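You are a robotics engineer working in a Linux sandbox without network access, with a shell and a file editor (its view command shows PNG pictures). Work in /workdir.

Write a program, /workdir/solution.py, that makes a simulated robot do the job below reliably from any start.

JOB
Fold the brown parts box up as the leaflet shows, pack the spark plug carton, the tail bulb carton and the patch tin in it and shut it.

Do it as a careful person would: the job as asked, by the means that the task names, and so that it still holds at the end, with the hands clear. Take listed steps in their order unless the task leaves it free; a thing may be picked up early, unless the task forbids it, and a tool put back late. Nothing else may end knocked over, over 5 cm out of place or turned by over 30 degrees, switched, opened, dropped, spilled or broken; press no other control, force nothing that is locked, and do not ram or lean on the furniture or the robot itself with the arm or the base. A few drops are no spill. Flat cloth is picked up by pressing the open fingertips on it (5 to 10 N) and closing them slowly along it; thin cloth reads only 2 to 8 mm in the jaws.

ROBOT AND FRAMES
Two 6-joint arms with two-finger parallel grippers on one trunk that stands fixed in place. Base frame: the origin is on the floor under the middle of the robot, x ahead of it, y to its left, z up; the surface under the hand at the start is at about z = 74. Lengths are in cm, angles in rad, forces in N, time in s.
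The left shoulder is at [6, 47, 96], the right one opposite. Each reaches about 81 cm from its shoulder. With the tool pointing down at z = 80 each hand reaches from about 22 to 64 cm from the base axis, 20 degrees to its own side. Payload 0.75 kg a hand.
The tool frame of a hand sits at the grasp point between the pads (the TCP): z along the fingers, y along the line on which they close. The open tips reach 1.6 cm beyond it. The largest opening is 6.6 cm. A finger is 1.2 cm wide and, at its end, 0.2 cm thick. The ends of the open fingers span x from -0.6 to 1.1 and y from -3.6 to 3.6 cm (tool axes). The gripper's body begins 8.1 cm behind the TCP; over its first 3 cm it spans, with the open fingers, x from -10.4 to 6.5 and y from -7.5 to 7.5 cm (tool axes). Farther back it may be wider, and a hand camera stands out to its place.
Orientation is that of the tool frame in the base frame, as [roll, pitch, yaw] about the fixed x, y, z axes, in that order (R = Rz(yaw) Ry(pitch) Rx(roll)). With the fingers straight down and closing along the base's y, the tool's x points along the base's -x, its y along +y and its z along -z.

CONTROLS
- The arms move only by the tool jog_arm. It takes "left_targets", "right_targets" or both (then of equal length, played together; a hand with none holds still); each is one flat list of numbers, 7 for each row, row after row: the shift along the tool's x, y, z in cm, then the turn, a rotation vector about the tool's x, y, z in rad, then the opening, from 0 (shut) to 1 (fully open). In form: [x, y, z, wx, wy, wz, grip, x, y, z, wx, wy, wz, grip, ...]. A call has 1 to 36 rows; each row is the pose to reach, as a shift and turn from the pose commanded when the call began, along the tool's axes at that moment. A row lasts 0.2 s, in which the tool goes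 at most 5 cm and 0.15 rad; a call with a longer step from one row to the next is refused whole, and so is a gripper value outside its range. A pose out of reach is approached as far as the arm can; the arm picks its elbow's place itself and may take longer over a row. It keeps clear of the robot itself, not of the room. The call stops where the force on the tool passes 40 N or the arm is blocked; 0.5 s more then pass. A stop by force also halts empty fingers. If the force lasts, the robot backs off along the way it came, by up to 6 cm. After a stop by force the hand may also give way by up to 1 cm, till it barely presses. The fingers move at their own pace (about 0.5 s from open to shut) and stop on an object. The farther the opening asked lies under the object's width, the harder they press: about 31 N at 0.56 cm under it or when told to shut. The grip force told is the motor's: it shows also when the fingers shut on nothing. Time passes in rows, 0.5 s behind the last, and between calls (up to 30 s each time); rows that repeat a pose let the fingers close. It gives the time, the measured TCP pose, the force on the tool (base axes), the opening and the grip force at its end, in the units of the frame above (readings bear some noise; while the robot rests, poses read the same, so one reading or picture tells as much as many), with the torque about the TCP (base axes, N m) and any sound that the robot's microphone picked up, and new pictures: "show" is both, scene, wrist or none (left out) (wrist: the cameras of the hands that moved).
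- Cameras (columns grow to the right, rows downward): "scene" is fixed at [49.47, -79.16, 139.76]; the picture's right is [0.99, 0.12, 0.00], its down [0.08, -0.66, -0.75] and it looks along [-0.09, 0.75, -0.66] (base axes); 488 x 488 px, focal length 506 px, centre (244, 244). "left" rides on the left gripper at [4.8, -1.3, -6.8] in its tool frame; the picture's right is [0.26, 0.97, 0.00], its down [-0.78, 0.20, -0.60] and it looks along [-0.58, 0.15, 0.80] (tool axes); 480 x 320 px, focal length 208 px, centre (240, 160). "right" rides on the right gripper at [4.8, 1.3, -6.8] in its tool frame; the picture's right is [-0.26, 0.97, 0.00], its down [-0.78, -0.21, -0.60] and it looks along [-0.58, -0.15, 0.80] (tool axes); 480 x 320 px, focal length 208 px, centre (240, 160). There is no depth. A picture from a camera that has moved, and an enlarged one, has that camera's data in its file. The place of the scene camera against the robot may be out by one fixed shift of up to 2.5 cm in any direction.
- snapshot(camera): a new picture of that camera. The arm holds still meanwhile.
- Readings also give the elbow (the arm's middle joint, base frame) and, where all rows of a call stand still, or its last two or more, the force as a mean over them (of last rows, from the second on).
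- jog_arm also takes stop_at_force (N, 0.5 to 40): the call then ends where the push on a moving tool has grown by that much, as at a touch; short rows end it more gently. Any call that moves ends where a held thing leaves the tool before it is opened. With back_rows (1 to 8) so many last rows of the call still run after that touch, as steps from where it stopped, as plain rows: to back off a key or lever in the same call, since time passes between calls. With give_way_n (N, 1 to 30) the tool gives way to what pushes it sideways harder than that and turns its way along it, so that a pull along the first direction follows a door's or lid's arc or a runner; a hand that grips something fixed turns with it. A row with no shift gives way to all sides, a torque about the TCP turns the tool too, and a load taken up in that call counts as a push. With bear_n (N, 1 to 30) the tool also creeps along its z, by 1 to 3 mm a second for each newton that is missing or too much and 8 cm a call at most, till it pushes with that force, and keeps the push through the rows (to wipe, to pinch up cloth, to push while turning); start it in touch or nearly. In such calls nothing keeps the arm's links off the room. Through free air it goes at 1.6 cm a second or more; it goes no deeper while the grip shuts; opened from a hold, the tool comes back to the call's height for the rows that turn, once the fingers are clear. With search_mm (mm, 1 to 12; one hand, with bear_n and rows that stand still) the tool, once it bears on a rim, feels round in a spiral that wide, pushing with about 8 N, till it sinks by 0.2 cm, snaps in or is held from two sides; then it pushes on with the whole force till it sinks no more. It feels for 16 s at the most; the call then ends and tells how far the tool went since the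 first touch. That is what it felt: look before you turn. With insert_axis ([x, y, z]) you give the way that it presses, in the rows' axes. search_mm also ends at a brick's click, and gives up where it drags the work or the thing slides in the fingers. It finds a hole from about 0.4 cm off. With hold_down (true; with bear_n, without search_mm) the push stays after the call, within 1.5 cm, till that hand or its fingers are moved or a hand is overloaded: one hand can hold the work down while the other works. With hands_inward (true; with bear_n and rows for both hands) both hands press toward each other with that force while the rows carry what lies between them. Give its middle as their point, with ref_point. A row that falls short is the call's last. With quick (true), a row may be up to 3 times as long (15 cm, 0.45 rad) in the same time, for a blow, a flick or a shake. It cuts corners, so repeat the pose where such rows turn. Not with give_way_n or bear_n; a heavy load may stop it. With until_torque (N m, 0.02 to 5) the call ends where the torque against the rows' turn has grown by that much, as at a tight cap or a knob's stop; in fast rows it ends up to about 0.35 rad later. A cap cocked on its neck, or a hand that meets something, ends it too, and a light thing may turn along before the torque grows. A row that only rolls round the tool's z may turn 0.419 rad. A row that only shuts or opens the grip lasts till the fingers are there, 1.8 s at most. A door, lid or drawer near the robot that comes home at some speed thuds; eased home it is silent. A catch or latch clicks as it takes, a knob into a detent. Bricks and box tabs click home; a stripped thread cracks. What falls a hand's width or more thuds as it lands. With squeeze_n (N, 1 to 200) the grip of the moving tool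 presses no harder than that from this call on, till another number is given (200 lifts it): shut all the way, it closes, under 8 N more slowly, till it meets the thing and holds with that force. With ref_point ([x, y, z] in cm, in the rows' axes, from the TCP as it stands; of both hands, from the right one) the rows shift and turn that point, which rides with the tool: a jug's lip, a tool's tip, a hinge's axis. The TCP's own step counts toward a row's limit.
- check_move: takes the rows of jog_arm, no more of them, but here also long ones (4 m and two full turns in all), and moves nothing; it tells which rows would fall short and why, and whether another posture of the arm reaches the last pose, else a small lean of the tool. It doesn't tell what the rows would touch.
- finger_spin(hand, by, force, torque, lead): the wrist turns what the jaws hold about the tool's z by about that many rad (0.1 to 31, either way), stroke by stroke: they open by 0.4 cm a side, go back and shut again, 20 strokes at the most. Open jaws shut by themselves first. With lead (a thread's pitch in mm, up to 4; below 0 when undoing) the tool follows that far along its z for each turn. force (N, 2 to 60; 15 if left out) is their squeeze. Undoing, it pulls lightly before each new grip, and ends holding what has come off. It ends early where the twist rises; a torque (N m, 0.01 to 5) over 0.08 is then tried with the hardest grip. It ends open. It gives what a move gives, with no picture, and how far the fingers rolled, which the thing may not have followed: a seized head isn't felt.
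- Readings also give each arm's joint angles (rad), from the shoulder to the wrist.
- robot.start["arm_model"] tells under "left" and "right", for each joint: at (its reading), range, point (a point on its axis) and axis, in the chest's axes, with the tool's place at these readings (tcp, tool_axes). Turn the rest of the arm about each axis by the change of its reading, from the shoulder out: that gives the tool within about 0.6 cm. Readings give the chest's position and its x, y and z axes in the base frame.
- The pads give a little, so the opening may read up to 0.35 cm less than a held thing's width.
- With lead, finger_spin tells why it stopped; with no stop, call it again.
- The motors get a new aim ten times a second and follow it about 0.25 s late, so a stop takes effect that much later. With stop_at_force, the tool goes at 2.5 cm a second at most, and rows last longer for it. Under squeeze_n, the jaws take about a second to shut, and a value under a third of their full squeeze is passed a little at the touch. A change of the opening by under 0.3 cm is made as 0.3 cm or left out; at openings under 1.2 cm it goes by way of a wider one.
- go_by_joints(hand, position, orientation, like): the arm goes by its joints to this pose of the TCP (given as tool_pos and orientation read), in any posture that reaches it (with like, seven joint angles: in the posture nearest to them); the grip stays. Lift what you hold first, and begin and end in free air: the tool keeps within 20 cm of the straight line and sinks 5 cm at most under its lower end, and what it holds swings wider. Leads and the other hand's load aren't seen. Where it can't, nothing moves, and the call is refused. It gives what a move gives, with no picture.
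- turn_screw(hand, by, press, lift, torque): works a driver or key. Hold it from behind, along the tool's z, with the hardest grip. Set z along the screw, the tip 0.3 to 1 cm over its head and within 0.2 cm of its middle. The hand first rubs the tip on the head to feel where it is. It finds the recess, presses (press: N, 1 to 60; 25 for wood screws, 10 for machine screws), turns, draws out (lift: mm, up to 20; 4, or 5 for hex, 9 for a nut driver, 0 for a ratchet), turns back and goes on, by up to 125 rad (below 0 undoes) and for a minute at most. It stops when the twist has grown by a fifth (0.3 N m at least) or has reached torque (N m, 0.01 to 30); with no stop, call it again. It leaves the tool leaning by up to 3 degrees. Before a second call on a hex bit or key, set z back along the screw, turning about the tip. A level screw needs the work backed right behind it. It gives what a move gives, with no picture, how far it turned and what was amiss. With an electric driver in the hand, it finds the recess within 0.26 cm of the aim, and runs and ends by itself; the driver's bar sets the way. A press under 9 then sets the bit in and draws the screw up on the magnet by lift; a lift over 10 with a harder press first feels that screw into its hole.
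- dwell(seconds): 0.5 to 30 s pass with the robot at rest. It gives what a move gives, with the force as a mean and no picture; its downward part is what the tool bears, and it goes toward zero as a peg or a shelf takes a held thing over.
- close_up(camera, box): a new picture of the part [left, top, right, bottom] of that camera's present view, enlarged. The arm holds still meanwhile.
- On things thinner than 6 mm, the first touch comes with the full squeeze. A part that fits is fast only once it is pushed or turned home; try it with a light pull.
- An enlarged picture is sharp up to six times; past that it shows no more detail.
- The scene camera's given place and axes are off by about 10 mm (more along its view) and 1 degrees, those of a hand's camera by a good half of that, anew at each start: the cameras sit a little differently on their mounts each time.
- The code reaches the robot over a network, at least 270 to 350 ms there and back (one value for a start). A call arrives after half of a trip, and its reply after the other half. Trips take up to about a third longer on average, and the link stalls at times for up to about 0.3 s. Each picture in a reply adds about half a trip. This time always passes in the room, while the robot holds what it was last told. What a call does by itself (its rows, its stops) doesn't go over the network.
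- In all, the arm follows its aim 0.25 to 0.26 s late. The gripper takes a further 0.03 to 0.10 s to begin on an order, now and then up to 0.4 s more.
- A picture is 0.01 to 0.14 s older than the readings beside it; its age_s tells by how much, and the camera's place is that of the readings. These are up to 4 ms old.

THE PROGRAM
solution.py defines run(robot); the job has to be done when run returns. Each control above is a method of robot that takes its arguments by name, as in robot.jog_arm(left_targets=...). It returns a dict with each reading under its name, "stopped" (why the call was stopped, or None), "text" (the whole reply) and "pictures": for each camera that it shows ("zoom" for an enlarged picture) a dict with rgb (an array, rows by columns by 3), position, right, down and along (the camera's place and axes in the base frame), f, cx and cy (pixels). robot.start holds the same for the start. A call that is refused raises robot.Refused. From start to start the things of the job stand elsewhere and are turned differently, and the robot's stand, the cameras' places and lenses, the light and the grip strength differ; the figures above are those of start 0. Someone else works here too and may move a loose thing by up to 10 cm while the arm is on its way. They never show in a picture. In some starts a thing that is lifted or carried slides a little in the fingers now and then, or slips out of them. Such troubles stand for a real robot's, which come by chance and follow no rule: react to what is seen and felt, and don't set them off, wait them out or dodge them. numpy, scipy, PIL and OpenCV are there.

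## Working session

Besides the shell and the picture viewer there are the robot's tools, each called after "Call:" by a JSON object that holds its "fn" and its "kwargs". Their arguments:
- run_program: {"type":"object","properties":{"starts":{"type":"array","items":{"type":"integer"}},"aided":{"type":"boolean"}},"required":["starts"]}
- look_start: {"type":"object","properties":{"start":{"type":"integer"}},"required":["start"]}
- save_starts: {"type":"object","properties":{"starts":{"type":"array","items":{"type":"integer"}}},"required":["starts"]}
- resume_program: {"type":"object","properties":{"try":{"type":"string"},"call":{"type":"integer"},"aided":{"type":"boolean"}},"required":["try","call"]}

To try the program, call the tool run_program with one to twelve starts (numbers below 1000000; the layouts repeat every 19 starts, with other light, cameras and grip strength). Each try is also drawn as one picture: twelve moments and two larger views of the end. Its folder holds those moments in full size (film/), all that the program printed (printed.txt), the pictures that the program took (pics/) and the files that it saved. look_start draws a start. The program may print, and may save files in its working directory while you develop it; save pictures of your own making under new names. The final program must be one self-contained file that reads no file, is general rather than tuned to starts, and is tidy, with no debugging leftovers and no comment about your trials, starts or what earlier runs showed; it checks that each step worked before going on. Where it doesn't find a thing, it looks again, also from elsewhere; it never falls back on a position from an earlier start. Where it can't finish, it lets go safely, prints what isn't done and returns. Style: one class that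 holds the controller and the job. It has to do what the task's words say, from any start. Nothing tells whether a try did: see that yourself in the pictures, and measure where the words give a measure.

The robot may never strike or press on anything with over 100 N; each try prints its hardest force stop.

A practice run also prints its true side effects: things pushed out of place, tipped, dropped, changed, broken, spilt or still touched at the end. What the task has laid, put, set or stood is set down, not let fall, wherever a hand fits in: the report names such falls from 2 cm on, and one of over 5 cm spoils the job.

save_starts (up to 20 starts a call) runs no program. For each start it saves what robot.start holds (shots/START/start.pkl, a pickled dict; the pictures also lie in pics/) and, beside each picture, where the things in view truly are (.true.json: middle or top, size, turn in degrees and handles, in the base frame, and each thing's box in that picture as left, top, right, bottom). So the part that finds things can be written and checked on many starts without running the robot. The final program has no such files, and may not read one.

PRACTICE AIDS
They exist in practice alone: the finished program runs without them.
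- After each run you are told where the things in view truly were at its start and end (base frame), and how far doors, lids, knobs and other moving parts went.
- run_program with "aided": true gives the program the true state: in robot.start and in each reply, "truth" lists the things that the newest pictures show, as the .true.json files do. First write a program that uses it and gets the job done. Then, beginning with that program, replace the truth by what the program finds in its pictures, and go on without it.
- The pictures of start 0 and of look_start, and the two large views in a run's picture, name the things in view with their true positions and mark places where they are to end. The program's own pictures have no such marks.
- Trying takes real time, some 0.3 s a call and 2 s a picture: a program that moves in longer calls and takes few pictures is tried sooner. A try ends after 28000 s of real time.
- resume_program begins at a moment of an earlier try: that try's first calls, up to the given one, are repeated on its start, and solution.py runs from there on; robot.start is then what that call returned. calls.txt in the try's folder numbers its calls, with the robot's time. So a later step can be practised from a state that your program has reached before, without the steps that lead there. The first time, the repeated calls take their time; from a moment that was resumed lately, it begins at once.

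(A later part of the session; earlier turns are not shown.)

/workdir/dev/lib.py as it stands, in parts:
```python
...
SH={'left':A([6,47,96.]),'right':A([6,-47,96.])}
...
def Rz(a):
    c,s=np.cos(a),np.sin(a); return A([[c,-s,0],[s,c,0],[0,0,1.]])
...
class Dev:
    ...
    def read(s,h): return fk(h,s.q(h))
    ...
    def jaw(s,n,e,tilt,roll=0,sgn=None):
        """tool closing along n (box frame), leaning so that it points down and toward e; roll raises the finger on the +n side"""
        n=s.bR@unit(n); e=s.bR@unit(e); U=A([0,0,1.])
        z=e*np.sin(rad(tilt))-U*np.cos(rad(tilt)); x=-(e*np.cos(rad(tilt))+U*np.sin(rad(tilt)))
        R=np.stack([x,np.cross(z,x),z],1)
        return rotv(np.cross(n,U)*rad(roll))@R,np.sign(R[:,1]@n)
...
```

```bash
cd /workdir; ls runs/054_start11; cat dev/e15.py; echo ----; cat dev/e16.py; for r in 052 053 054 055; do echo == $r; cut -c1-190 runs/${r}_start11/printed.txt | sed 's/Rs=[0-9]* Ls=[0-9]* //; s/R.e=[0-9]* //g; s/L.e=[0-9]* //g' | head -24; done
```

```text
calls.txt
film
film.png
front.pkl
half.pkl
joints.txt
pics
printed.txt
solution.py
def run(robot):
    d=Dev(robot); d.load('/workdir/runs/051_start11/ears.pkl'); d.fix(); d.hide=('Rbe','Lbe')
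    k=Pinch(d,'left',(-.2,-13.3,0),(0,-1,0),(-1,0,0),8); r=5.05
    peel(k,r,top=40,hold=5,S=4)
    k.hinge=A([-.2,-7.65,0]); k.side=1
    k.go((11.5,3,-5,6.6),(12.5,2,-45,3.5),tag='out'); d.fix()
    R,_=d.jaw((0,1,0),(-1,0,0),5,-30)
    hold(d,'right',0,1,0,P=12,R=R,loc=TIP); d.fix(); d.settle('left'); d.save('peeled')
    ro=-48; pol=lambda a,r,w:(r*np.cos(rad(a)),.15+r*np.sin(rad(a)),ro,w)
    k.go((11.5,.25,ro,3.5),(9.6,.3,ro,3.5),step=.7,tag='under'); d.zoom()
    k.go(*[pol(a,9.3,3.5) for a in(10,20,30)],step=1,tag='30')
    k.go(*[pol(a,9.1,3.5) for a in(40,50,60,70,80,90,97)],step=1,tag='up'); d.zoom()
    k.go(*[pol(a,9.1,3.5) for a in(80,65,50,40)],(13,5,ro,3.5),tag='off'); d.fix(); d.save('free')
    k.side=-1; w=5.5
    k.go((8.5,6.5,ro,w),tag='out'); d.settle('left')
    k.go(*[pol(a,9,w) for a in(50,60,70,80,90,100)],step=1,tag='100')
    def two(T,L): v=A(L)-T; return (*T,deg(np.arctan2(v[1],v[0])),np.hypot(*v))
    k.go(two((-2.85,8.1),(.6,4.1)),step=.7,tag='45')
    k.go(two((-3.7,6.75),(.5,3.6)),step=.7,turn=.07,tag='70')
    k.go(two((-3.9,5.45),(.5,3.3)),step=.7,turn=.07,tag='90'); d.zoom()
    k.go(two((-3.5,3.8),(.5,2.8)),step=.7,turn=.07,tag='120')
    k.go(two((-2.6,2.75),(.5,2.5)),step=.7,turn=.07,tag='145'); d.zoom()
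    k.side=0
    k.go((-.33,2.1,0,1,0,0),rest=4,squeeze_n=200,tag='pinch'); d.zoom()
    letgo(d,'left',3,6); d.zoom(); d.save('front')
----
def run(robot):
    d=Dev(robot); d.load('/workdir/runs/048_start11/free.pkl'); d.fix(); d.hide=('Rbe','Lbe')
    k=Pinch(d,'left',(-.2,-7.65,0),(0,-1,0),(-1,0,0),8); k.side=-1; ro=-50; w=5.5
    k.go((9,13,-10,w),(7.5,7,ro,w),tag='out'); d.settle('left')
    pol=lambda a,r=8.7:(r*np.cos(rad(a)),r*np.sin(rad(a)),ro,w)
    k.go(pol(50),pol(60),pol(70),pol(80),step=1,tag='80')
    k.go(pol(90),pol(100),(-2.9,8,ro,w),step=1,tag='in')
    k.side=1
    k.go((.3,3.4,ro,w),step=1,tag='up'); d.zoom()
    k.go((.3,3.3,-35,4.6),step=1,turn=.07,tag='35')
    k.go((.3,3.2,-20,4),step=1,turn=.07,tag='20'); d.zoom()
    k.go((.3,2.5,0,3),step=1,turn=.07,tag='0'); d.zoom(); d.save('rolled')
    k.side=0
    k.go((-.33,2.2,0,1,0,0),rest=4,squeeze_n=200,tag='pinch'); d.zoom()
    letgo(d,'left',3,6); d.zoom(); d.save('front')
== 052
119 pressed in (-1.03 -0.05 0.36) out (5.52 0.08 0.08) w 6.56 sh 0.9 F [ 2 -3 18] box(0.0,0.0,0.2) y-179 t0
120 seat in (-1.05 -0.08 0.34) out (5.55 -0.10 0.11) w 6.6 sh -0.1 F [-1  2 18] box(0.0,0.0,0.2) y-179 t0
121 shut in (-0.96 -0.12 0.30) out (5.16 -0.16 0.06) w 6.12 sh 0.1 F [ 2 -3 17] box(-0.0,-0.1,0.2) y-179 t0
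122 peel in (-0.88 -0.11 0.30) out (5.10 -0.15 0.34) w 5.98 sh -0.2 F [ 0  1 16] top=2 in=2 box(-0.0,-0.1,0.2) y-179 t0
123 peel in (-0.83 -0.19 0.29) out (5.06 -0.23 1.12) w 5.95 sh -0.2 F [-2  0 16] top=6 in=6 box(-0.0,-0.1,0.2) y-179 t0
124 peel in (-0.86 -0.19 0.31) out (4.71 -0.20 2.17) w 5.88 sh 0.0 F [-4  5 20] top=13 in=12 box(-0.0,-0.1,0.2) y-179 t0
125 peel in (-0.87 -0.24 0.33) out (4.19 -0.23 3.14) w 5.78 sh 0.1 F [-6  7 22] top=22 in=14 box(-0.0,-0.1,0.2) y-179 t0
126 peel in (-0.99 -0.12 0.39) out (3.40 -0.07 4.00) w 5.68 sh 0.3 F [-9  9 23] top=33 in=15 box(0.0,0.0,0.2) y-179 t0
127 held in (-0.99 -0.07 0.35) out (3.39 -0.01 3.97) w 5.68 sh 0.3 F [-7  9 23] top=33 in=15 box(0.0,0.1,0.1) y-179 t0
128 open in (-1.04 0.06 0.33) out (5.56 0.02 0.32) w 6.6 sh 0.4 F [ 3 -3  1] top=14 in=-1 box(0.0,0.2,0.2) y-179 t0
WARN left [-0.55  0.42  2.19 -1.41  0.4   0.69]
129 out in (9.94 0.03 4.57) out (12.52 0.02 2.00) w 3.64 sh 1.1 F [2 0 1] top=14 in=-1 box(-0.0,-0.1,0.2) y-179 t0
132 hold r [0.14 0.95 0.2 ] err [ 0.12 -0.05 -0.1 ] F [-3 -4 12] top=14 in=-1 box(0.0,0.1,0.1) y-179 t0
saved peeled at call 132
STOPPED stopped in row 7 (left hand): the force on the tool passed its limit at 40 N (the readings are from after the stop); the commanded pose is now the measured one
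133 under in (8.94 0.60 2.93) out (11.34 0.45 0.25) w 3.6 sh 0.9 F [0 0 1] top=14 in=-1 box(0.1,-0.0,0.1) y-179 t0
135 30 in (5.96 -0.19 7.02) out (8.44 -0.21 4.31) w 3.67 sh 0.3 F [ 0  1 -4] fw=14 top=23 in=5 box(0.0,0.0,0.2) y-179 t0
136 up in (-3.16 0.16 11.43) out (-0.70 0.16 8.75) w 3.64 sh 0.3 F [-1  3  1] fw=50 top=25 in=6 box(-0.1,4.9,0.2) y179 t0
138 off in (10.76 -0.07 7.42) out (13.21 -0.07 4.73) w 3.64 sh 0.7 F [ 2 -1 -2] fw=22 top=16 in=1 box(-0.0,5.1,0.2) y179 t0
saved free at call 138
139 out in (8.61 -0.20 6.28) out (12.33 -0.19 2.17) w 5.54 sh 0.3 F [-1  1  1] fw=22 top=16 in=1 box(0.0,0.0,0.2) y179 t0
141 100 in (-1.27 0.24 8.79) out (2.47 0.22 4.71) w 5.54 sh 0.6 F [-1  3  1] fw=31 top=16 in=1 box(-0.1,3.8,0.1) y179 t0
142 45 in (-2.30 0.65 7.85) out (1.17 0.64 3.89) w 5.27 sh 1.1 F [-2  4  1] fw=35 top=17 in=1 box(-0.1,3.8,0.1) y178 t0
143 70 in (-3.01 1.00 6.74) out (1.18 0.90 3.60) w 5.24 sh -0.3 F [-1  5  2] fw=33 top=17 in=1 box(-0.2,3.9,0.2) y178 t0
== 053
133 low in (9.25 0.03 3.04) out (11.95 -0.00 0.60) w 3.64 sh 0.3 F [-2  1  1] Ls=87 top=14 in=-1 box(0.1,-0.0,0.1) y-179 t0
134 under in (7.24 0.05 3.06) out (9.95 0.04 0.63) w 3.64 sh 0.2 F [-2  2  2] Ls=87 top=14 in=-1 box(0.1,-0.0,0.1) y-179 t0
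136 30 in (5.63 -0.09 6.87) out (8.35 -0.11 4.46) w 3.64 sh 0.1 F [ 1  0 -4] fw=15 top=24 in=5 box(0.1,-0.0,0.1) y-179 t0
137 up in (-3.34 0.35 11.41) out (-0.83 0.34 9.16) w 3.37 sh 0.7 F [-2  4  2] fw=82 top=26 in=7 box(0.1,-0.0,0.1) y-179 t0
139 off in (10.33 0.09 7.13) out (12.83 0.09 4.87) w 3.37 sh 1.0 F [ 2 -1 -2] fw=35 top=15 in=1 box(0.1,-0.0,0.1) y-179 t0
saved free at call 139
140 out in (8.48 -0.04 6.35) out (12.15 -0.02 2.29) w 5.47 sh 0.9 F [0 0 2] fw=35 top=15 in=1 box(0.0,0.0,0.1) y-179 t0
141 100 in (-1.38 0.23 9.02) out (2.28 0.20 4.95) w 5.47 sh 0.2 F [-1  3  2] fw=90 top=21 in=3 box(0.0,0.0,0.1) y-179 t0
142 45 in (-2.60 0.30 8.10) out (0.77 0.29 4.18) w 5.17 sh 0.3 F [-2  5  4] fw=91 top=35 in=10 box(0.0,0.0,0.1) y-179 t0
143 70 in (-3.52 0.27 7.03) out (0.60 0.25 3.91) w 5.17 sh -0.0 F [-3  5  4] fw=91 top=54 in=11 box(0.0,0.0,0.1) y-179 t0
144 90 in (-3.93 0.28 5.76) out (0.44 0.28 3.62) w 4.86 sh -0.3 F [-4  6  6] fw=91 top=71 in=14 box(0.0,0.0,0.1) y-179 t0
146 120 in (-3.81 0.21 4.47) out (0.10 0.20 3.44) w 4.05 sh -0.3 F [-3  3  7] fw=91 top=75 in=34 box(0.0,0.0,0.1) y-179 t0
STOPPED stopped in row 4 (left hand): the held thing left the tool; the commanded pose is now the measured one
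148 145 in (-2.79 0.59 3.83) out (0.39 0.56 3.49) w 3.2 sh -2.9 F [-4 10 15] fw=90 top=97 in=29 box(-0.1,0.1,0.1) y-179 t0
150 pinch in (-1.60 1.10 3.71) out (-0.21 1.06 3.64) w 1.39 sh -9.6 F [-3 13 15] fw=89 top=97 in=63 box(-0.6,0.4,0.2) y-180 t0
153 off l [ 0.64 -7.34  7.92] err [-0.   -0.03 -0.13] F [-1  1 -2] fw=52 top=55 in=32 box(0.1,0.3,0.2) y-177 t0
saved front at call 154
== 054
140 out in (8.48 -0.04 6.35) out (12.15 -0.02 2.29) w 5.47 sh 0.9 F [0 0 0] fw=35 top=15 in=1 box(0.0,0.0,0.1) y-179 t0
141 100 in (-1.27 0.25 8.97) out (2.39 0.23 4.90) w 5.47 sh 0.1 F [-2  4  2] fw=89 top=21 in=3 box(0.0,0.0,0.1) y-179 t0
142 45 in (-2.65 0.31 8.14) out (0.73 0.30 4.22) w 5.17 sh 0.4 F [-2  4  4] fw=91 top=36 in=10 box(0.0,0.0,0.1) y-179 t0
143 70 in (-3.50 0.23 7.05) out (0.57 0.24 3.94) w 5.13 sh -0.0 F [-2  5  4] fw=91 top=54 in=11 box(0.0,0.0,0.1) y-179 t0
144 90 in (-3.91 0.31 5.80) out (0.40 0.32 3.64) w 4.83 sh -0.0 F [-3  4  6] fw=91 top=73 in=13 box(0.0,0.0,0.1) y-179 t0
145 120 in (-3.79 0.25 4.47) out (0.13 0.25 3.42) w 4.05 sh -0.6 F [-2  4  6] fw=91 top=80 in=28 box(0.0,0.0,0.1) y-179 t0
147 alone in (-3.87 0.17 4.39) out (0.05 0.18 3.35) w 4.05 sh -0.3 F [-3  3  5] fw=91 top=84 in=26 box(0.0,0.0,0.1) y-179 t0
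saved half at call 148
149 145 in (-3.22 0.17 3.41) out (0.10 0.17 3.07) w 3.33 sh -0.4 F [-2  1  6] fw=89 top=97 in=31 box(0.0,0.1,0.1) y-179 t0
STOPPED stopped in row 3 (left hand): the held thing left the tool; the commanded pose is now the measured one
152 pinch in (-1.87 0.12 2.64) out (0.00 0.11 2.62) w 1.87 sh -0.1 F [-1  1  8] fw=89 top=97 in=63 box(0.0,0.2,0.1) y-180 t0
154 pinch in (-1.80 0.12 2.61) out (-0.03 0.11 2.59) w 1.77 sh -2.0 F [-2  2  7] fw=89 top=95 in=65 box(0.0,0.2,0.1) y-180 t0
157 off l [ 0.47 -7.49  7.67] err [-0.18 -0.15 -0.38] F [ 0  1 -3] fw=88 top=87 in=53 bw=1 lid=1 box(0.7,-1.6,4.2) y-179 t9
saved front at call 158
== 055
149 a in (-4.37 0.31 3.07) out (0.17 0.30 2.62) w 4.56 sh -0.2 F [-2  3  3] fw=91 top=96 in=26 box(0.0,0.1,0.1) y-179 t0
STOPPED stopped in row 3 (left hand): the held thing left the tool; the commanded pose is now the measured one
151 b in (-3.55 0.29 2.01) out (0.19 0.28 1.89) w 3.74 sh 0.7 F [-1  1  6] fw=90 top=98 in=40 box(0.0,0.1,0.1) y-179 t0
152 c in (-2.76 0.24 1.21) out (0.10 0.23 1.19) w 2.86 sh -0.2 F [-2  2  6] fw=90 top=98 in=56 box(0.0,0.1,0.1) y-179 t0
154 pinch in (-2.15 0.13 1.15) out (0.06 0.12 1.12) w 2.21 sh -0.1 F [ 2 -5  1] fw=89 top=91 in=71 box(0.1,0.1,0.1) y-179 t0
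155 pinch in (-1.60 0.12 1.19) out (0.03 0.11 1.17) w 1.63 sh -1.9 F [ 2 -4  2] fw=89 top=77 in=92 box(0.1,0.1,0.2) y-179 t0
25.6
saved pinched at call 156
157 roll in (-1.32 0.21 1.05) out (0.17 0.19 1.24) w 1.5 sh -3.6 F [-2  4  7] fw=90 top=70 in=103 box(0.0,0.1,0.2) y-180 t0
158 roll in (-0.88 0.24 1.17) out (-0.07 0.24 1.05) w 0.82 sh 1.5 F [ 2 -2  0] fw=90 top=71 in=110 bw=-2 box(0.0,0.2,1.3) y-179 t8
159 roll in (-0.83 0.19 1.08) out (-0.01 0.19 1.07) w 0.82 sh 0.6 F [-3  4 10] fw=90 top=71 in=109 box(-0.1,0.1,0.2) y-179 t0
161 open in (-2.92 0.05 0.52) out (2.32 0.04 0.54) w 5.24 sh 0.2 F [-2  2  1] fw=90 top=70 in=108 box(-0.1,0.1,0.2) y-179 t0
```

```bash
mkdir -p /workdir/src; cd /workdir; cat > src/a_head.py <<'E'
"""Folds the parts box as its leaflet shows, packs three things in it and shuts it.

Lengths are in cm and forces in N; angles are in degrees, except joint angles and rotation vectors.
The work frame is the base frame, mirrored in y where needed so that the lid lies towards -y.
The box frame has its origin on the table under the middle of the floor, Y towards the lid, X across.
"""
import re
from collections import namedtuple
from types import SimpleNamespace as Record

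import cv2
import numpy as np
from scipy.optimize import least_squares
from scipy.spatial.transform import Rotation

rad, deg, norm = np.radians, np.degrees, np.linalg.norm


def vec(*values):
    return np.array(values, float)


def rotation(vector):
    return cv2.Rodrigues(np.asarray(vector, float))[0]


def turn_between(start, end):
    """The rotation vector from one orientation to another, in the axes of the first."""
    return Rotation.from_matrix(start.T @ end).as_rotvec()


def about_y(angle):
    c, s = np.cos(angle), np.sin(angle)
    return np.array([[c, 0, s], [0, 1, 0], [-s, 0, c]])


def about_z(angle):
    c, s = np.cos(angle), np.sin(angle)
    return np.array([[c, -s, 0], [s, c, 0], [0, 0, 1]])


def polar(length, angle):
    return length * vec(np.cos(rad(angle)), np.sin(rad(angle)))


def bearing(vector):
    return deg(np.arctan2(vector[1], vector[0]))


def wrapped(angle, period=360):
    return (angle + period / 2) % period - period / 2


UP = vec(0, 0, 1)
TABLE = 74.0

# ---------------------------------------------------------------------------------------------- the arms

UPPER_ARM, FOREARM, HAND = vec(5.95, 0, 30), 30.0, 19.97
JOINT_LOW, JOINT_HIGH = vec(-3.05, -1.81, .035, -3.05, -1.83, -3.05), vec(3.05, 1.22, 3.1, 3.05, 2.2, 3.05)
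JOINT_STIFFNESS = vec(43, 215, 215, 78, 37, 10.4)            # N m / rad
JOINT_SAG = vec(0, 2.6, 2.0, 5, 3, 0) / 1000                 # rad per N m of the arm's own weight
JOINT_DRAG = vec(1.3, 1, 3, 1.5, 3, 1) / 1000                # rad of lag from friction ...
JOINT_DRAG_LOADED = vec(0, 1.65, 1, 0, 0, 0) / 1000          # ... and its growth per N m of load
OPEN = 6.6
TIP = vec(.35, 0, 1.65)                                      # the end of the shut fingers, in tool axes

Way = namedtuple("Way", "pos rot width force", defaults=(None,) * 4)


def links(shoulder, q):
    """The TCP's place and orientation, and the point and axis of each joint."""
    waist = about_z(q[0])
    upper = waist @ about_y(q[1])
    fore = upper @ about_y(q[2])
    rolled = fore @ about_z(q[3])
    tool = rolled @ about_y(q[4]) @ about_z(q[5])
    elbow = shoulder + upper @ UPPER_ARM
    wrist = elbow + fore[:, 2] * FOREARM
    return Record(pos=wrist + tool[:, 2] * HAND, rot=tool, elbow=elbow, wrist=wrist,
                  points=np.array([shoulder, shoulder, elbow, wrist, wrist, wrist]),
                  axes=np.array([UP, waist[:, 1], waist[:, 1], fore[:, 2], rolled[:, 1], tool[:, 2]]))


def posture(shoulder, pos, rot):
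    """The joint angles for a pose of the TCP, or None where it is out of reach."""
    wrist = pos - rot[:, 2] * HAND - shoulder
    upper, crook = norm(UPPER_ARM), np.arctan2(UPPER_ARM[0], UPPER_ARM[2])
    cosine = (wrist @ wrist - upper ** 2 - FOREARM ** 2) / (2 * upper * FOREARM)
    if abs(cosine) > 1:
        return None
    bend = np.arccos(cosine)
    waist = np.arctan2(wrist[1], wrist[0])
    lean = np.arctan2(norm(wrist[:2]), wrist[2]) - np.arctan2(FOREARM * np.sin(bend), upper + FOREARM * cosine)
    hand = (about_z(waist) @ about_y(lean + bend)).T @ rot
    q = vec(waist, lean - crook, bend + crook, np.arctan2(hand[1, 2], hand[0, 2]),
            np.arccos(np.clip(hand[2, 2], -1, 1)), np.arctan2(hand[2, 1], -hand[2, 0]))
    return q if ((JOINT_LOW < q) & (q < JOINT_HIGH)).all() else None


def own_weight(arm):
    """The torque (N m) that the weight of the arm, given by its links, puts on each joint."""
    masses = ((.48, arm.elbow, 2), (.85, (arm.elbow + arm.wrist) / 2, 3), (.95, arm.wrist + 8 * arm.rot[:, 2], 5))
    return sum(-.0981 * kg * np.cross(arm.axes, place - arm.points)[:, 2] * (np.arange(6) < carriers)
               for kg, place, carriers in masses)


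def tool_rot(heading, tilt=0, roll=0):
    """The tool pointing down, leaning by tilt towards the heading, with its jaws across that heading.
    The roll raises the finger on the left of the heading."""
    return (about_z(rad(heading)) @ rotation([rad(roll), 0, 0]) @ about_y(-rad(tilt)) @ np.diag([-1., 1, -1]))


# ----------------------------------------------------------------------------------------------- the box

BOARD = .3
WALL = 5.1                                                   # from crease to crease
LID = 14.3
FRONT = 7.65                                                 # from the middle to the front and back creases
SIDE = 9.65

Panel = namedtuple("Panel", "parent hinge outward outline")


def blank_panels():
    """The flat blank: each panel with its parent, its crease and its outline, anticlockwise."""
    def whole(*half):
        return [*half, *((-x, y) for x, y in half[::-1])]

    panels = {
        "floor": (None, (0, 0), (0, 1), whole((9.65, -7.65), (9.65, 7.65))),
        "front": ("floor", (0, -7.65), (0, -1), whole((9.72, -12.85), (9.72, -7.65))),
        "top": ("front", (0, -12.78), (0, -1), whole((9.33, -13.44), (9.33, -12.78))),
        "inner": ("top", (0, -13.44), (0, -1), whole((8.98, -18.35), (9.3, -13.44))),
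        "back": ("floor", (0, 7.65), (0, 1), whole((9.62, 7.65), (9.62, 12.75))),
        "lid": ("back", (0, 12.75), (0, 1), whole((9.23, 12.75), (9.23, 27.1))),
        "flap": ("lid", (0, 27.05), (0, 1), whole((8.72, 27.05), (7.57, 31.45))),
    }
    halves = {
        "side": ("floor", (9.65, 0), (1, 0), [(9.65, -7.3), (14.72, -7.3), (14.72, 7.3), (9.65, 7.3)]),
        "front ear": ("side", (0, -7.3), (0, -1),
                      [(9.95, -13.25), (13.5, -13.25), (14.5, -11.25), (14.5, -7.3), (9.95, -7.3)]),
        "back ear": ("side", (0, 7.3), (0, 1), [(9.95, 7.3), (14.5, 7.3), (14.5, 11.25), (13.5, 13.25), (9.95, 13.25)]),
        "wing": ("lid", (9.2, 0), (1, 0), [(9.2, 13.35), (10.6, 13.85), (11.8, 14.95), (12.7, 16.5), (13.47, 18.2),
                                           (13.47, 24.8), (9.2, 26.4)]),
        "tab": ("inner", (0, -18.35), (0, -1), [(3.75, -18.68), (6.8, -18.68), (7, -18.35), (3.58, -18.35)]),
    }
    for hand, sign in (("near", 1), ("far", -1)):
        for name, (parent, hinge, outward, outline) in halves.items():
            panels[f"{hand} {name}"] = (f"{hand} side" if parent == "side" else parent, vec(*hinge) * (sign, 1),
                                        vec(*outward) * (sign, 1), (np.array(outline) * (sign, 1))[::sign])
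    return {name: Panel(parent, vec(*hinge, BOARD / 2), vec(*outward, 0), np.array(outline, float))
            for name, (parent, hinge, outward, outline) in panels.items()}


PANELS = blank_panels()


def panel_frames(pose, folds):
    """Where each panel's flat coordinates lie in the work frame, as rotations and shifts."""
    frames = {None: (about_z(rad(pose[2])), vec(pose[0], pose[1], TABLE))}
    for name, panel in PANELS.items():
        rot, shift = frames[panel.parent]
        fold = rotation(vec(panel.outward[1], -panel.outward[0], 0) * rad(folds[name]))
        frames[name] = (rot @ fold, shift + rot @ (panel.hinge - fold @ panel.hinge))
    return tuple(np.array([frames[name][part] for name in PANELS]) for part in (0, 1))


def rim_samples(spacing=.6):
    """Points along the rim of both faces of each panel: panel index, point, outward direction, rim direction."""
    samples = []
    for index, panel in enumerate(PANELS.values()):
        for start, end in zip(panel.outline, np.roll(panel.outline, -1, 0)):
            length = norm(end - start)
            along = (end - start) / length
            for distance in np.linspace(.35, length - .35, int(length / spacing)) if length > 1.2 else ():
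                samples += [(index, vec(*(start + along * distance), face), vec(along[1], -along[0], 0), vec(*along, 0))
                            for face in (0, BOARD)]
    return Record(**dict(zip(("panel", "point", "outward", "along"), map(np.array, zip(*samples)))))


RIM = rim_samples()


def on_lid(back, lid, along=LID, flap=0, down=0, out=0):
    """(Y, z) of a point that lies along the lid, down the flap, and out from the panel's middle plane."""
    last = back + lid + (flap if down else 0)
    return vec(FRONT, BOARD / 2) + polar(WALL, back) + polar(along, back + lid) + polar(down, last) + polar(out, last - 90)

E
python3 - <<'E'
exec(open('/workdir/dev/lib.py').read()); old=dict(globals())
exec(open('/workdir/src/a_head.py').read())
q=vec(.3,.4,1.5,.5,.8,-.4); S=SH['left']
a=links(S,q); print(a.pos-old['fk']('left',q)[0], posture(S,a.pos,a.rot), own_weight(a), old['weight']('left',q))
print(np.abs(tool_rot(30,20)-old['tool_R'](30,20)).max(), len(RIM.panel))
class D: bR=Rz(rad(180))
for n,e in(((1,0,0),(0,1,0)),((-1,0,0),(0,1,0)),((0,-1,0),(-1,0,0))):
    R,sg=Dev.jaw(D,n,e,10,25); print(sg,np.abs(R-tool_rot(180+bearing(e),10,25*sg)).max())
E
```

```text
[0. 0. 0.] [ 0.3  0.4  1.5  0.5  0.8 -0.4] [ 0.    8.01  4.17 -0.24  0.26  0.  ] [ 0.    8.01  4.17 -0.24  0.26  0.  ]
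0.0 1900
-1.0 1.1102230246251565e-16
1.0 1.1102230246251565e-16
1.0 1.1102230246251565e-16
```

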